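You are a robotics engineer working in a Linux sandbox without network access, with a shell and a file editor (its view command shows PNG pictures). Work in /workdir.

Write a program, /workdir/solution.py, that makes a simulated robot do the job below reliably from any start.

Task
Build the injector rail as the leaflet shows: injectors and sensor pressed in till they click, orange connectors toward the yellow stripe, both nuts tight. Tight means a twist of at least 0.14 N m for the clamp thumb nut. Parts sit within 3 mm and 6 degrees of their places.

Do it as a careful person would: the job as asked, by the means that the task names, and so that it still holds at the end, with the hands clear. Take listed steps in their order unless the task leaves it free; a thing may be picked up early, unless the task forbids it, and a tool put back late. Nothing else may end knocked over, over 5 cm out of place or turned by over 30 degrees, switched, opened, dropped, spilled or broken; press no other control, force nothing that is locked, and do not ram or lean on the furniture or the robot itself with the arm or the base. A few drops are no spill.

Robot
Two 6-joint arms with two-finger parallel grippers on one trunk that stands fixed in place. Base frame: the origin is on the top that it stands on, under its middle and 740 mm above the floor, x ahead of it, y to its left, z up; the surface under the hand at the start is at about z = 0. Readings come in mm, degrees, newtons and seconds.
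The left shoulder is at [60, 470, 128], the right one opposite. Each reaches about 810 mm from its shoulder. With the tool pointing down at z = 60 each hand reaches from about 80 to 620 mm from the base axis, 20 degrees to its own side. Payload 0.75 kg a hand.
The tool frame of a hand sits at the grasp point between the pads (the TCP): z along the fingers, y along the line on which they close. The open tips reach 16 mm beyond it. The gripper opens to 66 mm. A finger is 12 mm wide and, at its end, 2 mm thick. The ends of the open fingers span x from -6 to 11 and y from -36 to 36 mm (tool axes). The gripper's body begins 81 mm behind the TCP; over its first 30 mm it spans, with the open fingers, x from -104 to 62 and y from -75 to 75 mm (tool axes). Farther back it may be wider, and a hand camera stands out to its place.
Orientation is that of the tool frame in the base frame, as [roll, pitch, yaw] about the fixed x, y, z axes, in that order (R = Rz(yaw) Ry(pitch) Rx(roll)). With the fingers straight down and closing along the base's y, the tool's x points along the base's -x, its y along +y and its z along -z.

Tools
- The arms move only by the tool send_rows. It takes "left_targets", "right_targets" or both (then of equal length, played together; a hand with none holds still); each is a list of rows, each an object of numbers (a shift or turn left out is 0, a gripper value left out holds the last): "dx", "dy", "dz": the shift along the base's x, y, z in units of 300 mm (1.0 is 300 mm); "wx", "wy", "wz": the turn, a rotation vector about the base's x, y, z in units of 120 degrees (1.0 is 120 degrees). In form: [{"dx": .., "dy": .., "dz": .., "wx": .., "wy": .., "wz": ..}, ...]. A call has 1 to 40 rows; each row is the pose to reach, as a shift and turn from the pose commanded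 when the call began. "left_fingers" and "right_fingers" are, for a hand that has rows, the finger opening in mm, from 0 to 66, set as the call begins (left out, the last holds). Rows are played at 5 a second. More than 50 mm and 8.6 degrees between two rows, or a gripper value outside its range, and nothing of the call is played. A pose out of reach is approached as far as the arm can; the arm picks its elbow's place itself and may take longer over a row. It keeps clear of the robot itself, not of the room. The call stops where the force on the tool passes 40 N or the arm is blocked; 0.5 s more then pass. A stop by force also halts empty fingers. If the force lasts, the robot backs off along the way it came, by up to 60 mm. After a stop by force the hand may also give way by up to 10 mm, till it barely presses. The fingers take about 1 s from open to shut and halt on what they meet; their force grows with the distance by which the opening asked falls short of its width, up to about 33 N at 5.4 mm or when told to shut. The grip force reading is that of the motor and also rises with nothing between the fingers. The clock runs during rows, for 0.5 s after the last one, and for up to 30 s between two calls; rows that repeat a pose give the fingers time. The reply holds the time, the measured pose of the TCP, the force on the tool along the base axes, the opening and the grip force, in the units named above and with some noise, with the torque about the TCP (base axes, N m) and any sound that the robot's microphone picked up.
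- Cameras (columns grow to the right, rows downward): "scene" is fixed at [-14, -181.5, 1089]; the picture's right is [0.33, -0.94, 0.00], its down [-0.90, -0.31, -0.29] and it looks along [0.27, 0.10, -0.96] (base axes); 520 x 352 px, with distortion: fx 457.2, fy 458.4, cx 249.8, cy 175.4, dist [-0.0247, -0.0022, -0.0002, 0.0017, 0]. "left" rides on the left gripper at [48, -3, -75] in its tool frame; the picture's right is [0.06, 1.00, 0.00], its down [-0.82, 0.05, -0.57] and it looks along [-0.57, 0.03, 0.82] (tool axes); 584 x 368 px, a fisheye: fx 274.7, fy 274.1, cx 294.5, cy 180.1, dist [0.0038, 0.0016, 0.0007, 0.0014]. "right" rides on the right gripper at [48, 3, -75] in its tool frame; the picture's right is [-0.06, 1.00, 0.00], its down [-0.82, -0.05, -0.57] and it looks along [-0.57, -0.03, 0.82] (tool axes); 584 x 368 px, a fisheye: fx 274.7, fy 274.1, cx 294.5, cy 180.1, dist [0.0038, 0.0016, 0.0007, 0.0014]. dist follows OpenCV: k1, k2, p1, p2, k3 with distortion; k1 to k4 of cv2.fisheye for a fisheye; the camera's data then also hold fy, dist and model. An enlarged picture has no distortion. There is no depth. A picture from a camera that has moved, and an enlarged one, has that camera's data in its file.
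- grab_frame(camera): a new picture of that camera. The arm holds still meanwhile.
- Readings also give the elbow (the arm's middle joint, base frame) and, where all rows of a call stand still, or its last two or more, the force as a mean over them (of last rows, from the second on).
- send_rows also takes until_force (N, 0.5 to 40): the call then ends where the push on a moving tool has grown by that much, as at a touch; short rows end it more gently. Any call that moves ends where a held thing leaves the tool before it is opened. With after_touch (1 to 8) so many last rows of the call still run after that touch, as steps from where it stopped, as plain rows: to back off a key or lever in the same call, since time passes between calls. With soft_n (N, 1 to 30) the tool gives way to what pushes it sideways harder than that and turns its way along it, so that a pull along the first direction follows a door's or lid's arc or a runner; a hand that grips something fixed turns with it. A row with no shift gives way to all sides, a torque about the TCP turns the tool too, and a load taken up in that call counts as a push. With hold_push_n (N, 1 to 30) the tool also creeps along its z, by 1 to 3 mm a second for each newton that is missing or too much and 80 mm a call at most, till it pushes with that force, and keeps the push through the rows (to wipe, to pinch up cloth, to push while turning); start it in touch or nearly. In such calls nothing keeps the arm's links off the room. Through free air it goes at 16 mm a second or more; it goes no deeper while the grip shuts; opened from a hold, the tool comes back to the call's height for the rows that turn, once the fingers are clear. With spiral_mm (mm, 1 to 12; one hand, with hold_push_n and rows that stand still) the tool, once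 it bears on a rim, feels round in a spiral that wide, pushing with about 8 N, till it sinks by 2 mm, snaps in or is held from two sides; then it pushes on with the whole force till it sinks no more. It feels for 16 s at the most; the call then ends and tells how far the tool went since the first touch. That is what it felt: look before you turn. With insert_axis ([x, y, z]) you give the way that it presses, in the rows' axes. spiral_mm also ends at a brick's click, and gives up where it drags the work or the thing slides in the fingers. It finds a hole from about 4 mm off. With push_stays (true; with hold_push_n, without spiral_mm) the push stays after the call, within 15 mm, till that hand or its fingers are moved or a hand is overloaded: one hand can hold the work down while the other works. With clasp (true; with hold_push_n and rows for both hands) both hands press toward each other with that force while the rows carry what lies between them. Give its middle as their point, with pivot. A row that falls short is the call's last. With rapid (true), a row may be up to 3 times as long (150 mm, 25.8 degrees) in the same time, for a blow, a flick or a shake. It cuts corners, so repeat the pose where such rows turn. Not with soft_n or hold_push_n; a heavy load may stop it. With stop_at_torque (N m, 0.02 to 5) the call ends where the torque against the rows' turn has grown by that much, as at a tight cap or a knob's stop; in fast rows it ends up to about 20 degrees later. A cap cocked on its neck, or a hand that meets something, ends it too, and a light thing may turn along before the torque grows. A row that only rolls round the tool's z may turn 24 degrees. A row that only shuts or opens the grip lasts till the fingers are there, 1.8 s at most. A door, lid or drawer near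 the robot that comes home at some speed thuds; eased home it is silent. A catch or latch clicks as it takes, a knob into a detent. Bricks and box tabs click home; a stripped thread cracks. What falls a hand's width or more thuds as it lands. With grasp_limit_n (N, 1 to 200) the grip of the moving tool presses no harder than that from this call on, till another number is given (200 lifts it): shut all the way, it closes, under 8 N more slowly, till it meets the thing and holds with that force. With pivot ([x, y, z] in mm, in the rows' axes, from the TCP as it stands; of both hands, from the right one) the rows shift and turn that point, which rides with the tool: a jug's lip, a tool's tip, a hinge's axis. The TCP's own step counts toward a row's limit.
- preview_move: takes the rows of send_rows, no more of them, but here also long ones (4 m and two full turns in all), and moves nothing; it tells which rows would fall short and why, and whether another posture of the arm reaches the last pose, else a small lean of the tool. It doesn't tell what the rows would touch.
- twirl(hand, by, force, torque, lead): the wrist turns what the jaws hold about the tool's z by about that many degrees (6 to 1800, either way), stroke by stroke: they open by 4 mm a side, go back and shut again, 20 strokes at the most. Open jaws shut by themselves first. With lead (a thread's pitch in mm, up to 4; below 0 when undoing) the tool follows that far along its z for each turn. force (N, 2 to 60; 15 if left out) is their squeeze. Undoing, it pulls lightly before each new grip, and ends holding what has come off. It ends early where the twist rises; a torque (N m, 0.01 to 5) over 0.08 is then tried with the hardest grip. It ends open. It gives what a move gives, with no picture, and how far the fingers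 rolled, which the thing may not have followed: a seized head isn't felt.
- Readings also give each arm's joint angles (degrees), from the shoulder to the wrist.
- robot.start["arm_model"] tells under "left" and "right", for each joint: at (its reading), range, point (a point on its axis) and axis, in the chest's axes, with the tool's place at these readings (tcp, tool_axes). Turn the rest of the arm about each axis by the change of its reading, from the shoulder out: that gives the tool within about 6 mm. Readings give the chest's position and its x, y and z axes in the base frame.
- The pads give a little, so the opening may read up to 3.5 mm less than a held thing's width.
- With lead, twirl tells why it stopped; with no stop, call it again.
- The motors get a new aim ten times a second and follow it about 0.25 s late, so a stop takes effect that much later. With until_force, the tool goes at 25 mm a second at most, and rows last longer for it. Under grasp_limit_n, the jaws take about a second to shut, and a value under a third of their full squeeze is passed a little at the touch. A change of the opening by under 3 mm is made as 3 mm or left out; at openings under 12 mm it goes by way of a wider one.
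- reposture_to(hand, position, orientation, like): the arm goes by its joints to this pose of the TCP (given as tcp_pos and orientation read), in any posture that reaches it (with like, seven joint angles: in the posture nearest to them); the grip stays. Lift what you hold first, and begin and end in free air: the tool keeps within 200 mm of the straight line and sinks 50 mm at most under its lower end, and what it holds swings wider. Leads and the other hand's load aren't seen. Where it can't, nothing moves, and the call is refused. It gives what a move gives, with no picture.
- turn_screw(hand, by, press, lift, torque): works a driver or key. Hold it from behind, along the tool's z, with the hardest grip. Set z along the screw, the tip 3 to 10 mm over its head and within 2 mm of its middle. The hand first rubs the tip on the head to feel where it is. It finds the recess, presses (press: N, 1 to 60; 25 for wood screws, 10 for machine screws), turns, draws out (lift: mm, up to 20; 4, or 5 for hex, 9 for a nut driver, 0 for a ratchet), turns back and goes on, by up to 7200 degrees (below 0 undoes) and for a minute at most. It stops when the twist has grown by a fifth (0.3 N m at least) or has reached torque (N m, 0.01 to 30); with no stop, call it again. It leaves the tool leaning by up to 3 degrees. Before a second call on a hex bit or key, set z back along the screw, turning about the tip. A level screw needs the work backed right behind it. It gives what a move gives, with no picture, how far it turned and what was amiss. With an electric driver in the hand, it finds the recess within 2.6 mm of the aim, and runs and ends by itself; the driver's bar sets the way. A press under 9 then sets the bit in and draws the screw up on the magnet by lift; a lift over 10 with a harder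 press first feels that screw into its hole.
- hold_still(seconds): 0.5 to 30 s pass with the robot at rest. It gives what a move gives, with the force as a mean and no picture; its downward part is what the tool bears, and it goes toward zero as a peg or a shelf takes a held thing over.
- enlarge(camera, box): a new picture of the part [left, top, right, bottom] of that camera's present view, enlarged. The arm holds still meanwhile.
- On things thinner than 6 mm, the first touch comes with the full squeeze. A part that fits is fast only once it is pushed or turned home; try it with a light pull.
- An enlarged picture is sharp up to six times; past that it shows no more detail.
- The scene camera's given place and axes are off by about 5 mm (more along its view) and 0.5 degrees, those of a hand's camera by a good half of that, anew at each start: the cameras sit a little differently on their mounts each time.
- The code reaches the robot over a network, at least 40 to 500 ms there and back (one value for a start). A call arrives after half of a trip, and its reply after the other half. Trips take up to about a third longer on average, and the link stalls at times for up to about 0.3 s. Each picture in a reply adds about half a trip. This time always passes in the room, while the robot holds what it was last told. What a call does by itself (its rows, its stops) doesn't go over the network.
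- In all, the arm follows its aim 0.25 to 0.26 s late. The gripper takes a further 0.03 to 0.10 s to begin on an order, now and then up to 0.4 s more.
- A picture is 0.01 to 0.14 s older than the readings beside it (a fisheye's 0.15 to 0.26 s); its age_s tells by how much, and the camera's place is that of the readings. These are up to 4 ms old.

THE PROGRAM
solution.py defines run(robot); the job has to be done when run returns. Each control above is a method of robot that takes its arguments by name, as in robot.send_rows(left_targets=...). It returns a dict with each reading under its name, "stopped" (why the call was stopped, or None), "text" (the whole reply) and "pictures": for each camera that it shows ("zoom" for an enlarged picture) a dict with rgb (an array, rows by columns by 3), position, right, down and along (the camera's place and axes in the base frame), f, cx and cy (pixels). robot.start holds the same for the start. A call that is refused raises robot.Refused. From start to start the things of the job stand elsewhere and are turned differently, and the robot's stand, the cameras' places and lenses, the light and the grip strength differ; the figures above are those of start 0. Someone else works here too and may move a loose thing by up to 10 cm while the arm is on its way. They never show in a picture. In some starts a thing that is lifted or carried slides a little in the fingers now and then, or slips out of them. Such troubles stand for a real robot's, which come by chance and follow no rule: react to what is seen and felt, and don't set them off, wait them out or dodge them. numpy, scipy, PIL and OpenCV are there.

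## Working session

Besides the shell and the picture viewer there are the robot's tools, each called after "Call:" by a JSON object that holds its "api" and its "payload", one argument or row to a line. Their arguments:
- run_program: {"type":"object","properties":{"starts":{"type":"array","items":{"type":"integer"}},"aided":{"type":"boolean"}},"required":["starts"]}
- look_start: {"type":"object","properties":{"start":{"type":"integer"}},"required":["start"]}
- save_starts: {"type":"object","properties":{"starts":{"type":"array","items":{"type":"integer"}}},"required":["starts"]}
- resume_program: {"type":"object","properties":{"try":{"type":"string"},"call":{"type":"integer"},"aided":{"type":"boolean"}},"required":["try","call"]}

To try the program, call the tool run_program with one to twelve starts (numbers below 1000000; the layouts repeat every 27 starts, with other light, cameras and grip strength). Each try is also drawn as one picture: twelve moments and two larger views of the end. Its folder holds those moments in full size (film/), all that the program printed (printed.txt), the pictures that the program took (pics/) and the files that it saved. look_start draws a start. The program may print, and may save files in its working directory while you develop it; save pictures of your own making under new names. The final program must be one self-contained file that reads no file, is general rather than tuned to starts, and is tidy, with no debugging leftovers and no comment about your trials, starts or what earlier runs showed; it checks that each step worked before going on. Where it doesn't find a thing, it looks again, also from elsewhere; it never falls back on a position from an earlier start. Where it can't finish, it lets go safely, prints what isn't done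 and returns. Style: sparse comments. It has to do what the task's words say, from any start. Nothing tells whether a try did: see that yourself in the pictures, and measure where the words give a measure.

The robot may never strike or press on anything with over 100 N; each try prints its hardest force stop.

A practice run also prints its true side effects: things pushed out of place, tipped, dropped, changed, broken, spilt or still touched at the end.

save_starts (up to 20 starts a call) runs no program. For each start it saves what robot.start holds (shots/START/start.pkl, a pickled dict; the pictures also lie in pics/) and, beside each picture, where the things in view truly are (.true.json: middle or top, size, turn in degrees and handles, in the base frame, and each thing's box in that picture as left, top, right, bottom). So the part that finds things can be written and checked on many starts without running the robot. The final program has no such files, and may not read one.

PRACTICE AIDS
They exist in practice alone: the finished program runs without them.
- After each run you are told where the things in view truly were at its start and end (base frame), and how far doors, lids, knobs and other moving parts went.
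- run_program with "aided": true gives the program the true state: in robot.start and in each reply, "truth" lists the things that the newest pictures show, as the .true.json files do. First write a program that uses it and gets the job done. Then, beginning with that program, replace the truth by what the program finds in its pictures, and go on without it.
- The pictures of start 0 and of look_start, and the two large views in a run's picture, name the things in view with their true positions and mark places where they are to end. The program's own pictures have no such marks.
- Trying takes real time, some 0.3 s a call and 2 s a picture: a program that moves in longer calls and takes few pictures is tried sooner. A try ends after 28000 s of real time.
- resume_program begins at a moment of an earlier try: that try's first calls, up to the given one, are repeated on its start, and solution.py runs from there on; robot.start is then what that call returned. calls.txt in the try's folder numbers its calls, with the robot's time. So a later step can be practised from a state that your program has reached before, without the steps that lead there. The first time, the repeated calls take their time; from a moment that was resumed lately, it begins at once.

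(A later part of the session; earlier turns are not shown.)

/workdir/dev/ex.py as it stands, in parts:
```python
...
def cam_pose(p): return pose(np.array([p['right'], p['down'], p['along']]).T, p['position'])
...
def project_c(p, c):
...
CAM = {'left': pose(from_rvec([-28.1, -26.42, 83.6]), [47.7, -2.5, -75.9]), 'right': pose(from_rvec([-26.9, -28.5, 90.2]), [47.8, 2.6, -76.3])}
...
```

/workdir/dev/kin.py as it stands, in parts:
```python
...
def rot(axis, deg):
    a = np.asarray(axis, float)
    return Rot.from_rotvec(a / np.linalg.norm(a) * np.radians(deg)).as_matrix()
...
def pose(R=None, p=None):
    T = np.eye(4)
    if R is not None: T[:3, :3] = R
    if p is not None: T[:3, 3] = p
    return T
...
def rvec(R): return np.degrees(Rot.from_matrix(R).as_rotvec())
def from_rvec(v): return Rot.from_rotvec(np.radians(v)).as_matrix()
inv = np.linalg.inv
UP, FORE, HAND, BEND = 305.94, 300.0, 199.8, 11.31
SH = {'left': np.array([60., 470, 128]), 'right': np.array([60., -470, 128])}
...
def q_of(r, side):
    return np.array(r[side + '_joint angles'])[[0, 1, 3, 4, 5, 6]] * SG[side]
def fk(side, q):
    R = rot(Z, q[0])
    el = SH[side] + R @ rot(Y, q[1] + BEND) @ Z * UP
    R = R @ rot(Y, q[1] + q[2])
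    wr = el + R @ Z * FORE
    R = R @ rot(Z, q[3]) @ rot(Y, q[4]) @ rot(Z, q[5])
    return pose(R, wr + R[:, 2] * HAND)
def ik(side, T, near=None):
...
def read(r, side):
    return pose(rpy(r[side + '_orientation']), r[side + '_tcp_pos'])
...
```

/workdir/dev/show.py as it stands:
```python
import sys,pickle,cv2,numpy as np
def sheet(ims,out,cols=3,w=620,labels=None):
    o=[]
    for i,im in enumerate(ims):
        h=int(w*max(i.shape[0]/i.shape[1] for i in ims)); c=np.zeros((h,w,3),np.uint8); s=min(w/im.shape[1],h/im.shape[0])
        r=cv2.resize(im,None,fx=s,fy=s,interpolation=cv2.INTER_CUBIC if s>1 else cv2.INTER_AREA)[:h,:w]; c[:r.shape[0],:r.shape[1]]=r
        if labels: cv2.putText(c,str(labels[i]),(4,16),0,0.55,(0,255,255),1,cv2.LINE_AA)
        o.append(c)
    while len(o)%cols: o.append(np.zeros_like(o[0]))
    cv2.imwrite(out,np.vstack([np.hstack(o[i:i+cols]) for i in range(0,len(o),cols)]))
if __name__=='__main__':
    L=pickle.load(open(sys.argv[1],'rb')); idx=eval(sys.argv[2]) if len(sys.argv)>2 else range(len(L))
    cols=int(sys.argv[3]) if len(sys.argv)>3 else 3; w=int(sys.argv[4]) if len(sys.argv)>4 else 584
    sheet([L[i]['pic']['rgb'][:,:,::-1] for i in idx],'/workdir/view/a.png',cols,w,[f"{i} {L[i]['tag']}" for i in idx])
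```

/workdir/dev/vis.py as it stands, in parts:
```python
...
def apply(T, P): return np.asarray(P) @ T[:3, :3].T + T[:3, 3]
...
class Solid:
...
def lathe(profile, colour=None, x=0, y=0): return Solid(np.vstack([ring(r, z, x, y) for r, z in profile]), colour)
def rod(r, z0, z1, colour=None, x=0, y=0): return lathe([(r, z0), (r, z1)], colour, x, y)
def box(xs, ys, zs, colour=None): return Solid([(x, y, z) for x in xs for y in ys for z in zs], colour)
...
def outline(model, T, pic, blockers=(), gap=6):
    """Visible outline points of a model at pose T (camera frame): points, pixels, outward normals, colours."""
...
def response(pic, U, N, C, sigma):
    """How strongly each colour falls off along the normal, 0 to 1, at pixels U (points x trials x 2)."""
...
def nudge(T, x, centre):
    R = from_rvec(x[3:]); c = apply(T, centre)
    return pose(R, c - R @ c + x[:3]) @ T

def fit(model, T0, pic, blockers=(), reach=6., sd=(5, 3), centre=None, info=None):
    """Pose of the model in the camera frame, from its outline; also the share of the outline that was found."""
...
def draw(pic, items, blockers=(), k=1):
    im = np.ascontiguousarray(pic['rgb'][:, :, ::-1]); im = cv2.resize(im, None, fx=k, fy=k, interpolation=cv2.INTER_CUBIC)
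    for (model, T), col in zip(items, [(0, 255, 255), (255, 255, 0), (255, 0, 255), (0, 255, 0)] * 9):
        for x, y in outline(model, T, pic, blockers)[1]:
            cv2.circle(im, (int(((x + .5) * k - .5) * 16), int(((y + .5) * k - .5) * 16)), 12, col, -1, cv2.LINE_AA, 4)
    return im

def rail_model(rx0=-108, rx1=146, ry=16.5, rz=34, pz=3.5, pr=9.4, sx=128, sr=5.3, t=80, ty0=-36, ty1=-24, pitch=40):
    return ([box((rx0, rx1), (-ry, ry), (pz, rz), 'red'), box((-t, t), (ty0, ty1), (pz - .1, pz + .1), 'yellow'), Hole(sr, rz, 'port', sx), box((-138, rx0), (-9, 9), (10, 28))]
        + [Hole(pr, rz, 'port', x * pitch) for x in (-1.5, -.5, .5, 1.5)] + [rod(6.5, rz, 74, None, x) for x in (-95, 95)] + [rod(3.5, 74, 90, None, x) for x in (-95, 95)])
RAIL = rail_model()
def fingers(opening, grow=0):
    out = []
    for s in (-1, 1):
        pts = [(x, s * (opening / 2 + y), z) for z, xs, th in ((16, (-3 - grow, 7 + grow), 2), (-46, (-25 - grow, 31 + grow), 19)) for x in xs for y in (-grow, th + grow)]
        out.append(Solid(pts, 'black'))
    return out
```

Call:
{"api": "run_program", "payload": {
  "starts": [4,15,24],
  "aided": true
}}

```text
start 4: the program ran to its end; ended at 295 s after 220 calls; force stops 0; side effects: none; picture: runs/008_start4/film.png
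truly, at the start (base frame, mm): injector rail body middle [260.0, 49.0, 45.0], turned 18.0 degrees; injector seal middle [396.0, 424.0, 6.0], turned -167.0 degrees; injector seal middle [349.0, 169.0, 6.0], turned 44.0 degrees; injector seal middle [238.0, 261.0, 6.0], turned -125.0 degrees; injector seal middle [267.0, 205.0, 6.0], turned -165.0 degrees; clamp bar middle [147.0, -258.0, 4.0], turned -125.0 degrees; gas injector middle [262.0, 493.0, 10.0], turned 62.0 degrees; gas injector middle [400.0, 327.0, 10.0], turned 176.0 degrees; gas injector middle [185.0, 397.0, 10.0], turned 103.0 degrees; gas injector middle [380.0, 503.0, 10.0], turned -113.0 degrees; clamp thumb nut middle [286.0, -129.0, 8.0], turned -21.0 degrees; clamp thumb nut middle [361.0, -347.0, 8.0], turned 131.0 degrees; pressure sensor middle [248.0, -75.0, 11.0], turned 16.0 degrees; sensor block middle [360.0, -260.0, 10.0], turned -90.0 degrees; injector block middle [315.0, 350.0, 16.0], turned -90.0 degrees; leaflet middle [583.0, 133.0, 133.0], turned -96.0 degrees
truly, at the end (base frame, mm): injector rail body middle [260.0, 49.0, 45.0], turned 18.0 degrees; injector seal middle [396.0, 424.0, 6.0], turned -167.0 degrees; injector seal middle [349.0, 169.0, 6.0], turned 44.0 degrees; injector seal middle [238.0, 261.0, 6.0], turned -125.0 degrees; injector seal middle [267.0, 205.0, 6.0], turned -165.0 degrees; clamp bar middle [147.0, -258.0, 4.0], turned -125.0 degrees; gas injector middle [262.0, 493.0, 10.0], turned 62.0 degrees; gas injector middle [400.0, 327.0, 10.0], turned 176.0 degrees; gas injector middle [185.0, 397.0, 10.0], turned 103.0 degrees; gas injector middle [380.0, 503.0, 10.0], turned -113.0 degrees; clamp thumb nut middle [286.0, -129.0, 8.0], turned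 -21.0 degrees; clamp thumb nut middle [361.0, -347.0, 8.0], turned 131.0 degrees; pressure sensor middle [248.0, -75.0, 11.0], turned 16.0 degrees; injector block middle [315.0, 350.0, 16.0], turned -90.0 degrees; sensor block middle [360.0, -260.0, 10.0], turned -90.0 degrees; hose clip middle [660.0, 570.0, 6.0], turned -90.0 degrees

start 15: the program ran to its end; ended at 273 s after 220 calls; force stops 0; side effects: none; picture: runs/008_start15/film.png
truly, at the start (base frame, mm): injector rail body middle [280.0, -42.0, 45.0], turned -90.0 degrees; injector seal middle [89.0, 207.0, 6.0], turned 158.0 degrees; injector seal middle [400.0, 319.0, 6.0], turned 29.0 degrees; injector seal middle [194.0, 39.0, 6.0], turned 57.0 degrees; injector seal middle [379.0, 84.0, 6.0], turned -118.0 degrees; clamp bar middle [236.0, -240.0, 4.0], turned -5.0 degrees; gas injector middle [221.0, 241.0, 10.0], turned 170.0 degrees; gas injector middle [375.0, -25.0, 10.0], turned -164.0 degrees; gas injector middle [476.0, 249.0, 10.0], turned -163.0 degrees; gas injector middle [177.0, -76.0, 10.0], turned -24.0 degrees; clamp thumb nut middle [466.0, -371.0, 8.0], turned 101.0 degrees; clamp thumb nut middle [174.0, -148.0, 8.0], turned -41.0 degrees; pressure sensor middle [87.0, -228.0, 11.0], turned 112.0 degrees; injector block middle [315.0, 250.0, 16.0], turned -90.0 degrees; leaflet middle [529.0, -125.0, 133.0], turned -88.0 degrees; sensor block middle [360.0, -360.0, 10.0], turned -90.0 degrees
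truly, at the end (base frame, mm): injector rail body middle [280.0, -42.0, 45.0], turned -90.0 degrees; injector seal middle [89.0, 207.0, 6.0], turned 158.0 degrees; injector seal middle [400.0, 319.0, 6.0], turned 29.0 degrees; injector seal middle [194.0, 39.0, 6.0], turned 57.0 degrees; injector seal middle [379.0, 84.0, 6.0], turned -118.0 degrees; clamp bar middle [236.0, -240.0, 4.0], turned -5.0 degrees; gas injector middle [221.0, 241.0, 10.0], turned 170.0 degrees; gas injector middle [375.0, -25.0, 10.0], turned -164.0 degrees; gas injector middle [476.0, 249.0, 10.0], turned -163.0 degrees; gas injector middle [177.0, -76.0, 10.0], turned -24.0 degrees; clamp thumb nut middle [466.0, -371.0, 8.0], turned 101.0 degrees; clamp thumb nut middle [174.0, -148.0, 8.0], turned -41.0 degrees; pressure sensor middle [87.0, -228.0, 11.0], turned 112.0 degrees; sensor block middle [360.0, -360.0, 10.0], turned -90.0 degrees; injector block middle [315.0, 250.0, 16.0], turned -90.0 degrees; hose clip middle [660.0, 470.0, 6.0], turned -90.0 degrees

start 24: the program ran to its end; ended at 293 s after 220 calls; force stops 0; side effects: none; picture: runs/008_start24/film.png
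truly, at the start (base frame, mm): injector rail body middle [286.0, -59.0, 45.0], turned -91.0 degrees; injector seal middle [188.0, 78.0, 6.0], turned 162.0 degrees; injector seal middle [281.0, 435.0, 6.0], turned 104.0 degrees; injector seal middle [134.0, 243.0, 6.0], turned 88.0 degrees; injector seal middle [200.0, 316.0, 6.0], turned -87.0 degrees; clamp bar middle [99.0, -214.0, 4.0], turned 59.0 degrees; gas injector middle [163.0, -32.0, 10.0], turned -173.0 degrees; gas injector middle [172.0, 159.0, 10.0], turned -41.0 degrees; gas injector middle [410.0, 121.0, 10.0], turned -173.0 degrees; gas injector middle [388.0, -147.0, 10.0], turned -110.0 degrees; clamp thumb nut middle [375.0, -246.0, 8.0], turned 24.0 degrees; clamp thumb nut middle [288.0, -311.0, 8.0], turned 157.0 degrees; pressure sensor middle [530.0, -355.0, 11.0], turned -131.0 degrees; sensor block middle [360.0, -360.0, 10.0], turned -90.0 degrees; injector block middle [315.0, 250.0, 16.0], turned -90.0 degrees; leaflet middle [590.0, 16.0, 133.0], turned -101.0 degrees
truly, at the end (base frame, mm): injector rail body middle [286.0, -59.0, 45.0], turned -91.0 degrees; injector seal middle [188.0, 78.0, 6.0], turned 162.0 degrees; injector seal middle [281.0, 435.0, 6.0], turned 104.0 degrees; injector seal middle [134.0, 243.0, 6.0], turned 88.0 degrees; injector seal middle [200.0, 316.0, 6.0], turned -87.0 degrees; clamp bar middle [99.0, -214.0, 4.0], turned 59.0 degrees; gas injector middle [163.0, -32.0, 10.0], turned -173.0 degrees; gas injector middle [172.0, 159.0, 10.0], turned -41.0 degrees; gas injector middle [410.0, 121.0, 10.0], turned -173.0 degrees; gas injector middle [388.0, -147.0, 10.0], turned -110.0 degrees; clamp thumb nut middle [375.0, -246.0, 8.0], turned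 24.0 degrees; clamp thumb nut middle [288.0, -311.0, 8.0], turned 157.0 degrees; pressure sensor middle [530.0, -355.0, 11.0], turned -131.0 degrees; sensor block middle [360.0, -360.0, 10.0], turned -90.0 degrees; injector block middle [315.0, 250.0, 16.0], turned -90.0 degrees; hose clip middle [660.0, 470.0, 6.0], turned -90.0 degrees
```

```bash
cd /workdir/dev; cat > t2.py <<'E'
from ex import *
from vis import *
from scipy.optimize import least_squares
import inspect
OUT=[]
for run in ('008_start4','008_start15','008_start24'):
    L=pickle.load(open(f'/workdir/runs/{run}/log.pkl','rb')); Rl=pickle.load(open(f'/workdir/runs/{run}/rail.pkl','rb'))
    for l in L:
        p=l['pic']; T0=inv(cam_pose(p))@Rl; B=[(fingers(66,1),inv(CAM[l['side']]))]
        T,q=fit(RAIL,T0,p,B,reach=25,sd=(15,5)); 
        for k in range(2): T,q=fit(RAIL,T,p,B,reach=2,sd=(15,5))
        P,u,N,C,d,w=fit.last
        OUT.append(dict(run=run,tag=l['tag'],side=l['side'],T=T,q=q,r=l['r'],cmd=l['cmd'],C=cam_pose(p),Rl=Rl,H=fit.H,last=fit.last,pic={k:v for k,v in p.items() if k not in('rgb','maps')}))
        del p['maps']
    print(run,np.array([o['q'] for o in OUT if o['run']==run]).round(2))
pickle.dump(OUT,open('fits.pkl','wb'))
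E
python3 t2.py
cat > t3.py <<'E'
# refine the rail's dimensions: per-edge offsets with all poses free
from ex import *
from vis import *
O=[o for o in pickle.load(open('fits.pkl','rb')) if o['q']>.8]
names='rx0 rx1 ry rz pz pr sx sr t ty0 ty1 p1 p4'.split()
A=np.zeros((len(names),)*2); b=np.zeros(len(names))
for o in O:
    P,u,N,C,d,w=o['last']; T=o['T']; pic=o['pic']
    w=w/(1+(d/1.)**2)
    J=np.stack([((project_c(pic,apply(nudge(T,e*.01,P.mean(0)),P))-project_c(pic,apply(T,P)))*N).sum(1)*100 for e in np.eye(6)],1)
    cols=[]
    red,yel,port=C=='red',C=='yellow',C=='port'
    cx=np.where(P[:,0]>100,128,np.round((P[:,0]-20)/40)*40+20); rad=np.c_[P[:,0]-cx,P[:,1],0*cx]; rad/=np.linalg.norm(rad,axis=1)[:,None]+1e-9
    near=lambda k,v:np.abs(P[:,k]-v)<.01
    sy=np.sign(P[:,1])[:,None]*Y
    for n in names:
        m,v={'rx0':(red&near(0,-108),X),'rx1':(red&near(0,146),X),'ry':(red&(near(1,16.5)|near(1,-16.5)),sy),'rz':(near(2,34),Z),'pz':(red&near(2,3.5),Z),'pr':(port&(cx<100),rad),'sx':(port&(cx>100),X),'sr':(port&(cx>100),rad),
         't':(yel&(near(0,80)|near(0,-80)),np.sign(P[:,0])[:,None]*X),'ty0':(yel&near(1,-36),Y),'ty1':(yel&near(1,-24),Y),'p1':(port&(cx==-20),X),'p4':(port&(cx==20),X)}[n]
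        cols.append(((project_c(pic,apply(T,P+.01*m[:,None]*v))-project_c(pic,apply(T,P)))*N).sum(1)*100)
    K=np.array(cols).T; s=np.sqrt(w)[:,None]
    Q=np.linalg.qr(J*s)[0]; K=K*s; K-=Q@(Q.T@K); dd=d*s[:,0]; dd-=Q@(Q.T@dd)
    A+=K.T@K; b+=K.T@dd
x=np.linalg.solve(A+1e-3*np.eye(len(b)),b); print(dict(zip(names,x.round(2).tolist())), np.sqrt(np.diag(inv(A+1e-3*np.eye(len(b))))))
E
python3 t3.py
```

```text
008_start4 [0.91 0.96 0.83 0.98 0.95 0.93 0.96 0.9  0.94 0.29 0.91 0.91 0.76 0.95 0.98 0.3  0.82 0.35 0.95 0.26 0.93 0.23 0.19 0.94 0.97 0.77 0.31 0.88 0.96 0.98 0.98 0.97 0.95 0.95 0.75 0.94 0.95 0.96 0.98
 0.96 0.95 0.96 0.94 0.93 0.93 0.93 0.96 0.95 0.9  0.92 0.78 0.97 0.96 0.99 0.97 0.95 0.99 0.96 0.96 0.97 0.97 0.99 0.99 0.99 0.96 0.98 0.98 0.98 1.   0.96 0.95 0.91 0.94 0.94 0.98 0.93 0.91 0.9
 0.94 0.79 0.97 0.87 0.73 0.72 0.97 0.98 0.99 0.98 0.98 0.96 0.98 0.98 0.97 0.98 0.97 0.98]
008_start15 [0.95 0.97 0.98 0.91 0.91 0.92 1.   0.92 0.92 0.96 0.96 0.9  0.92 0.97 0.9  0.92 0.94 0.9  0.95 0.74 0.9  0.79 0.87 0.94 0.78 0.8  0.8  0.79 0.9  0.92 0.85 0.9  0.95 0.87 0.93 0.98 0.96 0.96 0.96
 0.96 0.96 0.97 0.96 0.96 0.97 0.95 0.96 0.96 0.89 0.88 0.93 0.96 0.92 0.97 0.86 0.94 0.79 0.95 0.91 0.91 0.82 0.94 0.93 0.91 0.81 0.88 0.94 0.68 0.95 0.94 0.94 0.94 0.94 0.98 0.91 0.92 0.96 0.9
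 0.95 0.74 0.93 0.9  0.93 0.87 0.94 0.94 0.94 0.94 0.95 0.95 0.95 0.94 0.95 0.94 0.94 0.94]
008_start24 [0.93 0.94 0.95 0.98 0.92 0.88 0.89 0.98 0.94 0.93 0.92 0.87 0.95 0.93 0.88 0.94 0.86 0.96 0.8  0.9  0.83 0.87 0.92 0.93 0.89 0.81 0.82 0.9  0.85 0.89 0.89 0.89 0.91 0.95 0.84 0.97 0.78 0.78 0.78
 0.73 0.73 0.75 0.76 0.74 0.74 0.77 0.78 0.76 0.94 0.91 0.91 0.95 0.86 0.96 0.94 0.93 0.85 0.97 0.71 0.94 0.83 0.85 0.93 0.91 0.94 0.96 0.69 0.95 0.95 0.9  0.96 0.91 0.99 0.96 0.91 0.92 0.75 0.99
 0.93 0.93 0.88 0.92 0.94 0.96 0.74 0.7  0.69 0.71 0.69 0.68 0.71 0.7  0.7  0.7  0.71 0.71]
{'rx0': 0.04, 'rx1': -0.1, 'ry': 0.32, 'rz': -0.39, 'pz': 0.1, 'pr': -0.22, 'sx': 0.01, 'sr': -0.31, 't': -0.0, 'ty0': 0.09, 'ty1': 0.11, 'p1': 0.0, 'p4': -0.0} [0.05 0.06 0.01 0.04 0.04 0.01 0.05 0.02 0.04 0.02 0.02 0.03 0.03]
```

```bash
cd /workdir/dev; sed -i 's/def rail_model(rx0=-108, rx1=146, ry=16.5, rz=34, pz=3.5, pr=9.4, sx=128, sr=5.3/def rail_model(rx0=-108, rx1=146, ry=16.85, rz=34, pz=4, pr=9.2, sx=128, sr=5.0/' vis.py; python3 t2.py >/dev/null; cat > t4.py <<'E'
from ex import *
from vis import *
from scipy.optimize import least_squares
O=[o for o in pickle.load(open('fits.pkl','rb')) if o['q']>.65]
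def frames(side,q):
    R=rot(Z,q[0]); ax=[Z,R@Y,R@Y]; el=SH[side]+R@rot(Y,q[1]+BEND)@Z*UP; R=R@rot(Y,q[1]+q[2]); wr=el+R@Z*FORE
    ax.append(R@Z); R=R@rot(Z,q[3]); ax.append(R@Y); R=R@rot(Y,q[4])@rot(Z,q[5]); ax.append(R@Z)
    return np.array(ax),np.array([SH[side],SH[side],el,wr,wr,wr]),R
def grav(side,q):
    ax,pt,R=frames(side,q); cm=[((pt[1]+pt[2])/2,.8,1),((pt[2]+pt[3])/2,.7,2),(pt[3]+R@[-10,0,70],.7,5)]
    return np.array([sum(np.cross(c-pt[j],[0,0,-9.81*m])@ax[j] for c,m,k in cm if k>=j) for j in range(6)])/1000
if __name__=='__main__':
  for run in ('008_start4','008_start15','008_start24'):
    for side in ('left','right'):
        D=[o for o in O if o['run']==run and o['side']==side]
        for o in D:
            o['qr']=ik(side,read(o['r'],side),q_of(o['r'],side)); o['g']=grav(side,o['qr']); o['e']=ik(side,o['cmd'],o['qr'])-o['qr']
        def res(x,mode):
            out=[]
            Rl=pose(rot(Z,x[3]),x[:3])@D[0]['Rl']
            for o in D:
                q=o['qr']+x[4:10]
                if mode>0: q=q+x[16:22]*o['g']
                if mode>1: q=q+x[22:28]*np.tanh(o['g']/.03)
                if mode>2: q=q+x[28:34]*np.tanh(o['e']/.1)
                C=fk(side,q)@CAM[side]@pose(from_rvec(x[13:16]),x[10:13])
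                Cm=Rl@inv(o['T']); 
                out+=list(C[:3,3]-Cm[:3,3])+list(rvec(C[:3,:3]@Cm[:3,:3].T)*3)
            return np.r_[out,x[:4]/[.5,.5,.5,.3]*.3,x[4:10]/10,x[10:16]/[3,3,3,.3,.3,.3]*.5,x[16:]/5]
        for mode in range(4):
            s=least_squares(res,np.zeros(34),args=(mode,),loss='soft_l1')
            r=s.fun[:len(D)*6].reshape(-1,6)/[1,1,1,3,3,3]
            print(run,side,mode,'rms',r.std(0),'med',np.median(np.abs(r),0))
        x=s.x; print('   rail',x[:4],'dq',x[4:10],'cam',x[10:16],'\n   comp',x[16:22],'gplay',x[22:28],'eplay',x[28:34])
E
python3 t4.py
```

```text
008_start4 left 0 rms [2.23 1.04 3.02 0.29 0.61 0.19] med [0.75 0.68 0.54 0.16 0.15 0.09]
008_start4 left 1 rms [2.19 1.01 3.   0.25 0.61 0.19] med [0.64 0.62 0.5  0.15 0.12 0.09]
008_start4 left 2 rms [2.19 1.02 2.99 0.25 0.61 0.19] med [0.63 0.58 0.42 0.16 0.13 0.09]
008_start4 left 3 rms [2.15 1.   2.93 0.26 0.61 0.2 ] med [0.71 0.57 0.49 0.19 0.14 0.09]
   rail [ 0.08 -0.08  1.07 -0.78] dq [-0.99 -0.23 -1.77  0.07 -1.49  4.37] cam [-0.53 -2.6  -6.92 -0.29 -0.13 -0.06] 
   comp [ 0.    0.08  0.66 -0.82 -0.92  0.33] gplay [-0.   -0.06 -0.44  0.1   0.04  0.14] eplay [ 0.02 -0.03 -0.07  0.02 -0.02 -0.04]
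008_start4 right 0 rms [0.84 0.75 4.94 0.25 0.31 0.09] med [0.4  0.56 0.42 0.17 0.12 0.05]
008_start4 right 1 rms [0.84 0.75 4.95 0.24 0.31 0.1 ] med [0.4  0.57 0.35 0.16 0.1  0.05]
008_start4 right 2 rms [0.84 0.75 4.95 0.24 0.31 0.1 ] med [0.41 0.62 0.35 0.15 0.1  0.04]
008_start4 right 3 rms [0.85 0.74 4.95 0.24 0.31 0.1 ] med [0.38 0.55 0.29 0.16 0.1  0.05]
   rail [ 0.39 -5.24  0.82  0.65] dq [ 1.23  0.14 -1.03 -3.26 -0.88  2.31] cam [ 0.63  1.16 -0.14 -0.16 -0.1  -0.07] 
   comp [-0.   -0.01  0.42 -0.55 -0.43  0.07] gplay [ 0.    0.04 -0.26  0.03  0.04 -0.08] eplay [ 0.01  0.01  0.03 -0.03  0.01  0.03]
008_start15 left 0 rms [1.59 3.23 9.89 0.96 0.5  0.23] med [0.8  0.63 0.35 0.08 0.24 0.08]
008_start15 left 1 rms [1.6  3.24 9.83 0.95 0.5  0.22] med [0.8  0.63 0.37 0.08 0.25 0.04]
008_start15 left 2 rms [1.6  3.23 9.82 0.94 0.5  0.22] med [0.8  0.62 0.39 0.08 0.25 0.04]
008_start15 left 3 rms [1.61 3.23 9.77 0.95 0.48 0.21] med [0.78 0.61 0.39 0.09 0.26 0.06]
   rail [ 0.72  0.35  0.82 -1.62] dq [-0.67 -0.19  0.43 -1.65 -2.75  1.34] cam [ 1.3   1.15  2.38 -0.08  0.16  0.11] 
   comp [ 0.    0.03 -0.25  0.29  0.23 -0.03] gplay [-0.   -0.05  0.11  0.11  0.04 -0.03] eplay [-0.   -0.04 -0.03  0.01 -0.02 -0.05]
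008_start15 right 0 rms [1.18 0.55 0.61 0.13 0.31 0.08] med [0.53 0.37 0.31 0.08 0.19 0.05]
008_start15 right 1 rms [1.19 0.56 0.59 0.13 0.28 0.07] med [0.52 0.34 0.28 0.08 0.18 0.05]
008_start15 right 2 rms [1.21 0.56 0.58 0.13 0.27 0.07] med [0.53 0.33 0.27 0.08 0.15 0.04]
008_start15 right 3 rms [1.22 0.56 0.56 0.12 0.26 0.06] med [0.52 0.3  0.27 0.08 0.14 0.04]
   rail [ 0.15 -1.16  3.61  0.12] dq [-0.02 -0.2   0.33  0.04  0.39 -0.19] cam [-0.09  0.97 -2.39 -0.3  -0.11 -0.08] 
   comp [ 0.    0.01 -0.22  0.02 -0.89  0.09] gplay [ 0.   -0.05  0.08 -0.03  0.08 -0.05] eplay [ 0.   -0.01 -0.    0.08  0.03 -0.04]
008_start24 left 0 rms [1.22 4.23 9.98 0.77 0.52 0.21] med [0.83 1.99 1.99 0.35 0.43 0.12]
008_start24 left 1 rms [1.27 4.08 9.91 0.73 0.53 0.18] med [0.84 2.07 1.54 0.28 0.19 0.08]
008_start24 left 2 rms [1.24 3.96 9.97 0.76 0.51 0.19] med [0.69 1.89 1.52 0.26 0.23 0.08]
008_start24 left 3 rms [1.26 3.81 9.81 0.77 0.51 0.21] med [0.7  2.68 1.85 0.22 0.18 0.08]
   rail [ 0.43 -2.27 -0.95 -1.  ] dq [-1.19  0.19 -2.02  0.36 -3.12 -1.21] cam [ 1.22  1.21 -3.25 -0.02  0.07  0.03] 
   comp [ 0.    0.02  0.73  5.86 -5.34  0.01] gplay [ 0.    0.05 -0.5  -0.48  0.35 -0.14] eplay [-0.09 -0.03 -0.07  0.01 -0.28 -0.06]
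008_start24 right 0 rms [0.83 1.63 2.83 0.25 0.26 0.1 ] med [0.55 0.47 0.38 0.1  0.11 0.07]
008_start24 right 1 rms [0.82 1.61 2.79 0.25 0.23 0.1 ] med [0.55 0.48 0.38 0.1  0.12 0.07]
008_start24 right 2 rms [0.82 1.61 2.79 0.25 0.23 0.1 ] med [0.55 0.47 0.39 0.11 0.12 0.07]
008_start24 right 3 rms [0.82 1.6  2.79 0.24 0.23 0.1 ] med [0.55 0.49 0.36 0.1  0.12 0.06]
   rail [0.04 0.99 1.87 0.52] dq [-0.81 -0.03 -0.5   3.02 -0.27 -1.06] cam [ 2.1  -1.47 -1.54 -0.33  0.08  0.03] 
   comp [ 0.   -0.01  0.12 -1.   -1.21  0.13] gplay [ 0.   -0.01 -0.13  0.01  0.08 -0.14] eplay [ 0.01 -0.02  0.    0.02 -0.   -0.01]
```

```bash
cd /workdir/dev; cat > t5.py <<'E'
from t4 import *
for run in ('008_start4','008_start15','008_start24'):
    for side in ('left','right'):
        D=[o for o in O if o['run']==run and o['side']==side]
        for o in D:
            o['qr']=ik(side,read(o['r'],side),q_of(o['r'],side)); o['g']=grav(side,o['qr']); o['e']=ik(side,o['cmd'],o['qr'])-o['qr']
            o['c']=o['last'][0].mean(0); o['L']=np.linalg.cholesky(inv(inv(o['H']/9)+np.diag([.2,.2,.2,.08,.08,.08])**2)).T
        def err(x,o,mode):
            Rl=pose(rot(Z,x[3]),D[0]['Rl'][:3,3]+x[:3])@pose(D[0]['Rl'][:3,:3])
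            q=o['qr']+x[4:10]
            if mode in(1,3): q=q+x[16:22]*o['g']
            if mode in(2,3): q=q+x[22:28]*np.tanh(o['g']/.05)
            if mode==4: q=q+x[28:34]*np.tanh(o['e']/.1)
            if mode==5: q=q+x[28:34]*(o['qr']-D[18]['qr'])/50
            T=inv(fk(side,q)@CAM[side]@pose(from_rvec(x[13:16]),x[10:13]))@Rl
            return np.r_[apply(T,o['c'])-apply(o['T'],o['c']),rvec(T[:3,:3]@o['T'][:3,:3].T)]
        def res(x,mode):
            return np.r_[np.concatenate([o['L']@err(x,o,mode) for o in D]),x[:4]/[.5,.5,.5,.3],x[4:10]/3,x[10:16]/[3,3,3,.3,.3,.3],x[16:]/3]
        s=least_squares(res,np.zeros(34),args=(0,),loss='soft_l1')
        D=[o for o in D if np.abs(err(s.x,o,0)[:3]).max()<4 and np.abs(err(s.x,o,0)[3:]).max()<2]
        for mode in range(6):
            s=least_squares(res,s.x*(np.arange(34)<16),args=(mode,),loss='soft_l1'); x=s.x
            r=np.array([err(s.x,o,mode) for o in D])
            print(run,side,len(D),mode,'cost %.0f'%s.cost,'rms',r.std(0), x[16:][np.abs(x[16:])>1e-4] if mode else ('rail',x[:4].round(1).tolist(),'dq',x[4:10].round(2).tolist(),'cam',x[10:16].round(2).tolist()))
E
python3 t5.py
```

```text
008_start4 left 38 0 cost 16 rms [0.19 0.18 0.96 0.31 0.34 0.15] ('rail', [0.4, -3.6, 0.0, -0.5], 'dq', [-0.92, 0.57, -0.72, -0.03, -1.16, 4.17], 'cam', [-0.53, -2.17, -6.13, -0.12, -0.22, -0.1])
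008_start4 left 38 1 cost 14 rms [0.29 0.22 1.08 0.33 0.35 0.12] [ 0.04 -0.1   0.46  0.04  0.44]
008_start4 left 38 2 cost 16 rms [0.18 0.18 1.01 0.3  0.35 0.15] [ 0.26 -0.35  0.02  0.    0.06]
008_start4 left 38 3 cost 14 rms [0.28 0.22 1.09 0.33 0.35 0.12] [ 0.04 -0.1   0.49  0.07  0.    0.04 -0.07 -0.01 -0.    0.06]
008_start4 left 38 4 cost 16 rms [0.2  0.17 0.97 0.32 0.35 0.15] [-0.   -0.01  0.01  0.01  0.02 -0.02]
008_start4 left 38 5 cost 12 rms [0.2  0.23 1.25 0.36 0.32 0.16] [ 0.33  0.27 -0.03 -0.06  0.03  0.01]
008_start4 right 45 0 cost 13 rms [0.2  0.15 0.47 0.19 0.14 0.09] ('rail', [-0.1, -2.2, 0.2, 0.7], 'dq', [1.22, 0.13, -0.03, -3.25, -0.79, 2.23], 'cam', [0.46, 1.68, 0.93, -0.06, -0.09, -0.04])
008_start4 right 45 1 cost 10 rms [0.23 0.17 0.49 0.23 0.13 0.1 ] [-0.04  0.13 -0.02  0.42  0.52]
008_start4 right 45 2 cost 12 rms [0.19 0.15 0.48 0.21 0.13 0.09] [ 0.06 -0.05  0.02  0.06  0.08]
008_start4 right 45 3 cost 9 rms [0.21 0.16 0.5  0.23 0.13 0.1 ] [-0.04  0.04 -0.13  0.24  0.01  0.28 -0.25  0.02  0.05  0.06]
008_start4 right 45 4 cost 12 rms [0.2  0.13 0.47 0.19 0.13 0.09] [-0.   -0.02  0.    0.01  0.    0.02]
008_start4 right 45 5 cost 10 rms [0.21 0.17 0.51 0.21 0.12 0.09] [-0.16 -0.21  0.    0.06 -0.02 -0.01]
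008_start15 left 41 0 cost 22 rms [0.26 0.17 0.62 0.25 0.25 0.27] ('rail', [0.4, -5.7, 0.2, -1.1], 'dq', [-0.61, -0.04, -0.09, -1.58, -2.68, 0.75], 'cam', [1.22, 1.9, 1.93, -0.12, 0.07, 0.04])
008_start15 left 41 1 cost 21 rms [0.28 0.23 0.6  0.25 0.29 0.25] [ 0.04 -0.1   0.47 -0.14 -0.06]
008_start15 left 41 2 cost 22 rms [0.26 0.19 0.66 0.24 0.26 0.27] [-0.05 -0.02  0.03 -0.01 -0.01]
008_start15 left 41 3 cost 20 rms [0.28 0.23 0.6  0.24 0.29 0.25] [ 0.04 -0.12  0.42 -0.33  0.02 -0.3   0.32  0.    0.03 -0.02]
008_start15 left 41 4 cost 22 rms [0.27 0.17 0.63 0.24 0.25 0.28] [0.   0.01 0.   0.02 0.01 0.01]
008_start15 left 41 5 cost 18 rms [0.34 0.21 0.72 0.29 0.35 0.25] [ 0.22  0.12 -0.26 -0.3  -0.13  0.  ]
008_start15 right 48 0 cost 7 rms [0.17 0.17 0.35 0.24 0.21 0.18] ('rail', [-0.0, -0.1, 0.4, 0.1], 'dq', [0.12, -0.19, -0.1, -0.1, 0.13, 0.0], 'cam', [-0.18, 0.2, -0.54, -0.21, -0.1, -0.07])
008_start15 right 48 1 cost 7 rms [0.16 0.16 0.38 0.27 0.23 0.18] [ 0.   -0.05  0.29  0.33  0.23]
008_start15 right 48 2 cost 7 rms [0.17 0.17 0.36 0.25 0.22 0.18] [-0.11 -0.04  0.01  0.02 -0.  ]
008_start15 right 48 3 cost 7 rms [0.16 0.16 0.38 0.26 0.23 0.18] [-0.   -0.1   0.32  0.19  0.01 -0.13  0.1  -0.01  0.02  0.02]
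008_start15 right 48 4 cost 7 rms [0.17 0.17 0.35 0.24 0.22 0.19] [-0.    0.    0.    0.01  0.02  0.03]
008_start15 right 48 5 cost 7 rms [0.18 0.17 0.37 0.25 0.22 0.19] [-0.04 -0.01  0.   -0.09 -0.04 -0.02]
008_start24 left 31 0 cost 14 rms [0.29 0.27 0.81 0.27 0.28 0.15] ('rail', [0.4, -2.9, 0.1, -0.5], 'dq', [-1.09, -0.19, 0.09, 0.51, -2.85, -1.65], 'cam', [1.46, 0.93, -0.59, 0.01, -0.1, -0.1])
008_start24 left 31 1 cost 12 rms [0.27 0.28 0.8  0.29 0.32 0.15] [ 0.06 -0.11  0.45 -0.06  1.15]
008_start24 left 31 2 cost 14 rms [0.29 0.29 0.82 0.28 0.32 0.16] [-0.11  0.08  0.01 -0.04  0.12]
008_start24 left 31 3 cost 12 rms [0.27 0.29 0.81 0.3  0.34 0.15] [ 0.06 -0.1   0.57  0.21 -0.01 -0.46  0.38 -0.01 -0.03  0.14]
008_start24 left 31 4 cost 13 rms [0.28 0.28 0.81 0.27 0.3  0.15] [-0.    0.02  0.01 -0.02  0.02 -0.02]
008_start24 left 31 5 cost 11 rms [0.25 0.26 0.84 0.3  0.32 0.15] [ 0.24  0.12 -0.14 -0.2  -0.1   0.02]
008_start24 right 47 0 cost 12 rms [0.21 0.18 0.52 0.19 0.29 0.1 ] ('rail', [0.5, 2.0, 0.1, 0.5], 'dq', [-0.82, -0.36, 0.03, 2.88, -0.29, -1.06], 'cam', [2.49, -1.47, 0.19, -0.15, 0.02, -0.02])
008_start24 right 47 1 cost 11 rms [0.25 0.2  0.59 0.22 0.32 0.11] [0.05 0.1  0.59 0.1  0.12]
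008_start24 right 47 2 cost 12 rms [0.21 0.2  0.57 0.19 0.29 0.1 ] [-0.22  0.03  0.04  0.    0.02]
008_start24 right 47 3 cost 10 rms [0.24 0.21 0.6  0.21 0.32 0.11] [ 0.05  0.11  0.33  0.09 -0.01 -0.48  0.    0.04  0.01  0.02]
008_start24 right 47 4 cost 12 rms [0.21 0.18 0.53 0.19 0.28 0.1 ] [ 0.01  0.01  0.02  0.01  0.02 -0.01]
008_start24 right 47 5 cost 10 rms [0.22 0.2  0.54 0.2  0.31 0.11] [ 0.18  0.14 -0.07 -0.1  -0.06  0.03]
```

```bash
cd /workdir/dev; cat > t6.py <<'E'
from ex import *
from vis import *
from show import sheet
from scipy.optimize import least_squares
def fing(v,opening=66):
    x0,x1,X0,X1,th,TH,zt=v
    return [Solid([(x,s*(opening/2+y),z) for z,xs,t in ((zt,(x0,x1),th),(-10,(X0,X1),TH)) for x in xs for y in (0,t)],'black') for s in (-1,1)]
pics=[]
for run,side,cam in (('008_start4','left',[-0.53,-2.17,-6.13,-0.12,-0.22,-0.1]),('008_start4','right',[0.46,1.68,0.93,-0.06,-0.09,-0.04]),('008_start15','left',[1.22,1.9,1.93,-0.12,0.07,0.04]),('008_start15','right',[-0.18,0.2,-0.54,-0.21,-0.1,-0.07]),('008_start24','left',[1.46,0.93,-0.59,0.01,-0.1,-0.1]),('008_start24','right',[2.49,-1.47,0.19,-0.15,0.02,-0.02])):
    L=[l for l in pickle.load(open(f'/workdir/runs/{run}/log.pkl','rb')) if l['side']==side][:36]
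    # stack the pictures in one common view: the fingers stay, the rest averages out
    K=dict(f=1000.,cx=400.,cy=300.); acc=[]
    for l in L:
        p=l['pic']; s=p['f']/1000; M=np.array([[s,0,p['cx']-400*s],[0,s,p['cy']-300*s]])
        acc.append(cv2.warpAffine(p['rgb'],M,(800,600),flags=cv2.WARP_INVERSE_MAP|cv2.INTER_LINEAR))
    K['rgb']=np.percentile(np.array(acc),70,axis=0).astype('u1')
    pics.append((K,CAM[side]@pose(from_rvec(cam[3:]),cam[:3])))
pickle.dump(pics,open('fingpics.pkl','wb'))
v=[-3,7,-12,17,2,9,16]
sheet([draw(K,[(fing(v),inv(C))]) for K,C in pics],'/workdir/view/a.png',3,600)
E
python3 t6.py
```

```text
(no output)
```

View /workdir/view/a.png

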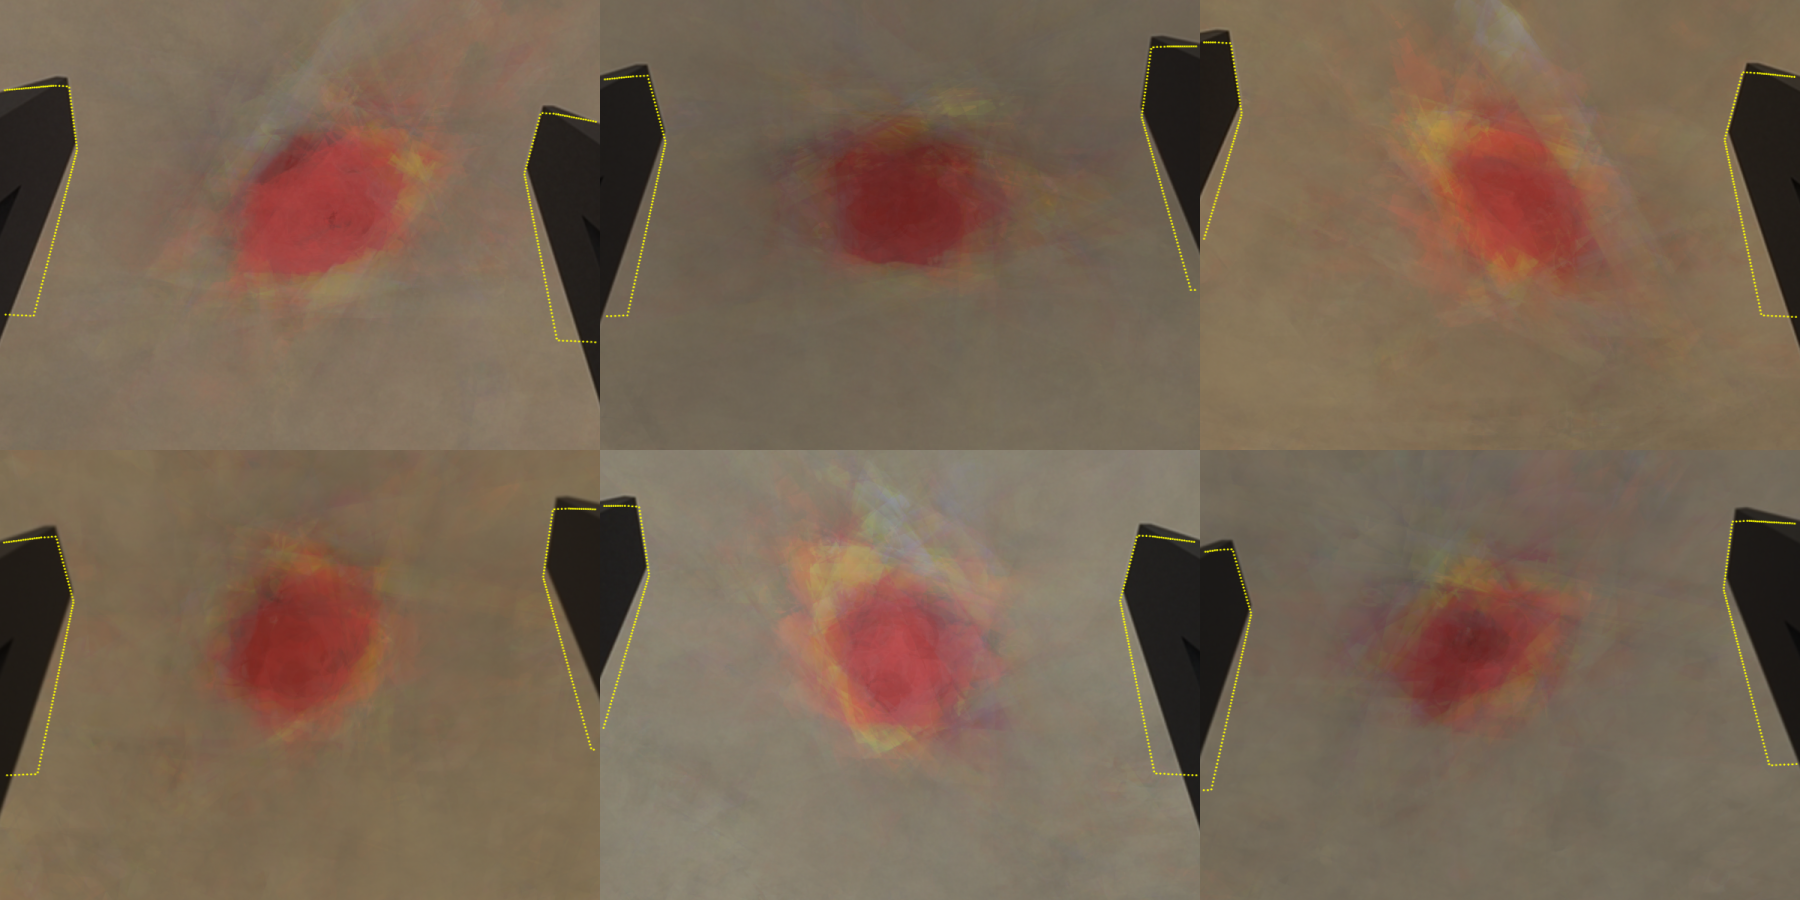

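```bash
cd /workdir/dev; cat > shape.py <<'E'
from ex import *
from vis import *
from show import sheet
from scipy.optimize import least_squares
def measure(model,T,pic,B,span):
    P,u,N,C=outline(model,T,pic,B)
    t=np.linspace(-span,span,61); S=response(pic,u[:,None]+t[:,None]*N[:,None],N,C,max(.7,span/8))
    raw=S/(1-np.abs(S)); peak=np.zeros_like(S,bool); peak[:,1:-1]=(raw[:,1:-1]>=raw[:,:-2])&(raw[:,1:-1]>raw[:,2:])
    V=np.where(peak,S*(1-.4*(t/span)**2),0); k=V.argmax(1)
    return P,u,N,C,t[k],np.clip(V.max(1)*2-.3,0,1)
def shape_fit(make,v,views,sdv=2.,sdp=(5,3),spans=(12,8,5,4,3,3,3)):
    """views: list of [pic,T,blockers]; refines v and the poses"""
    v=np.array(v,float); v0=v.copy(); T0=[w[1].copy() for w in views]; n=len(v)
    for span in spans:
        rows=[];ds=[];ws=[]
        M=make(v); Md=[make(v+.01*e) for e in np.eye(n)]
        for i,(pic,T,B) in enumerate(views):
            J=[];
            for k,s in enumerate(M):
                if s.colour is None: continue
                only=[type('S',(),dict(pts=x.pts,planes=x.planes,colour=x.colour if j==k else None))() for j,x in enumerate(M)]
                try: P,u,N,C,d,w=measure(only,T,pic,B,span)
                except ValueError: continue
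                if not len(P): continue
                # each sample lies between two vertices: move it with them
                D=s.pts[:,None]-s.pts[None]; c=apply(T,s.pts); idx=cv2.convexHull((c[:,:2]/c[:,2:]).astype('f4')*1000,returnPoints=False)[:,0]; a,b=idx,np.roll(idx,-1)
                e=s.pts[b]-s.pts[a]; f=np.clip(((P[:,None]-s.pts[a])*e).sum(2)/(e*e).sum(1),0,1); j=np.linalg.norm(s.pts[a]+f[...,None]*e-P[:,None],axis=2).argmin(1); f=f[np.arange(len(P)),j][:,None]
                R=np.zeros((len(P),n+6*len(views)))
                for m in range(n):
                    dp=Md[m][k].pts-s.pts; R[:,m]=((project_c(pic,apply(T,P+dp[a[j]]*(1-f)+dp[b[j]]*f))-u)*N).sum(1)*100
                for m,ee in enumerate(np.eye(6)): R[:,n+6*i+m]=((project_c(pic,apply(nudge(T,ee*.01,np.zeros(3)),P))-u)*N).sum(1)*100
                rows.append(R);ds.append(d);ws.append(w)
        J=np.vstack(rows);d=np.concatenate(ds);w0=np.concatenate(ws)
        W=1/np.r_[np.ones(n)*sdv,np.tile(np.repeat(sdp,3),len(views))]**2
        off=np.r_[v-v0,np.concatenate([np.r_[w[1][:3,3]-t[:3,3],rvec(w[1][:3,:3]@t[:3,:3].T)] for w,t in zip(views,T0)])]
        x=np.zeros(len(W))
        for tol in (span,span/2,span/3,span/3):
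            w=w0/(1+((d-J@x)/tol)**2)**2/4
            A=(J.T*w)@J+np.diag(W); x=np.linalg.solve(A,(J.T*w)@d-W*off)
        v+=x[:n]
        for i,w in enumerate(views): w[1]=nudge(w[1],x[n+6*i:][:6],np.zeros(3))
    print('fit',v,'sd',np.sqrt(np.diag(inv(A)))[:n],'inl',np.mean(np.abs(d-J@x)<1.2))
    return v
E
cat > t7.py <<'E'
from shape import *
pics=pickle.load(open('fingpics.pkl','rb'))
def fing(v,opening=66):
    x0,x1,X0,X1,th,TH,yi,y0=v
    return [Solid([(x,s*(opening/2+y),z) for z,xs,ys in ((16,(x0,x1),(y0,y0+th)),(-20,(X0,X1),(yi,TH))) for x in xs for y in ys],'black') for s in (-1,1)]
V=[[K,inv(C),[]] for K,C in pics]
v=shape_fit(fing,[-3,8,-17,17,2,13,3,0],V,np.array([2,2,.5,.5,1,3,3,1]),(.4,.05))
ims=[draw(K,[(fing(v),T)]) for K,T,_ in V[:3]]
print([ (inv(T)[:3,3]-C[:3,3]).round(2) for (K,T,_),(_,C) in zip(V,pics)])
L=pickle.load(open('/workdir/runs/006_start4/log.pkl','rb'))
def inj(v):
    rs,z1,rb,z2,z3,z4,rt,cy,cx,c0,c1,f=v
    return [rod(rs,0,z1,'light'),lathe([(rb-f,z1),(rb,z1+f),(rb,z2)],'black'),rod(rb,z2,z3),lathe([(rb,z3),(rb,z4-f),(rb-f,z4)],'black'),lathe([(rt,z4),(rt,77.3),(rt-.7,78)],'brass'),box((-cx,cx),(10,cy),(c0,c1),'orange')]
vi=[5,26,11,30,37,61,4,25,7,41,55,1.5]
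def lying(p,yaw,side,z=11,L=39):
    R=rot(Z,yaw)@rot(Y,90)@rot(Z,side)
    return pose(R,np.array([p[0],p[1],z])-R@[0,0,L])
dq=np.array([-0.92,0.57,-0.72,-0.03,-1.16,4.17]); mount=CAM['left']@pose(from_rvec([-.12,-.22,-.1]),[-0.53,-2.17,-6.13])
V=[]
for i in (1,3,5,7):
    l=L[i]; C=fk('left',ik('left',read(l['r'],'left'),q_of(l['r'],'left'))+dq)@mount
    T=inv(C)@lying((262-3,493-6),-28,-8); T,q=fit(inj(vi),T,l['pic'],reach=15); print(q); V.append([l['pic'],T,[]])
vi=shape_fit(inj,vi,V)
ims+=[draw(K,[(inj(vi),T)]) for K,T,_ in V[:3]]
sheet(ims,'/workdir/view/a.png',3,600)
E
python3 t7.py
```

```text
fit [ -1.65   8.32 -16.44  16.87   1.83  13.76   4.62   0.04] sd [0.19 0.18 0.45 0.43 0.24 1.71 0.25 0.06] inl 0.8827586206896552
[array([ 0.18, -0.03,  0.09]), array([ 0.24,  0.12, -0.71]), array([-0.18, -0.09,  0.42]), array([-0.2 , -0.17,  0.04]), array([-0.25, -0.08,  0.27]), array([-0.14, -0.29, -0.28])]
0.696078431372549
0.6682926829268293
0.7184466019417476
0.6136363636363636
fit [ 3.67 25.74 11.08 29.94 36.81 60.5   4.48 25.17  6.45 41.32 54.22  1.6 ] sd [0.08 0.16 0.07 0.17 0.15 0.15 0.07 0.15 0.25 0.16 0.17 0.17] inl 0.8606060606060606
```

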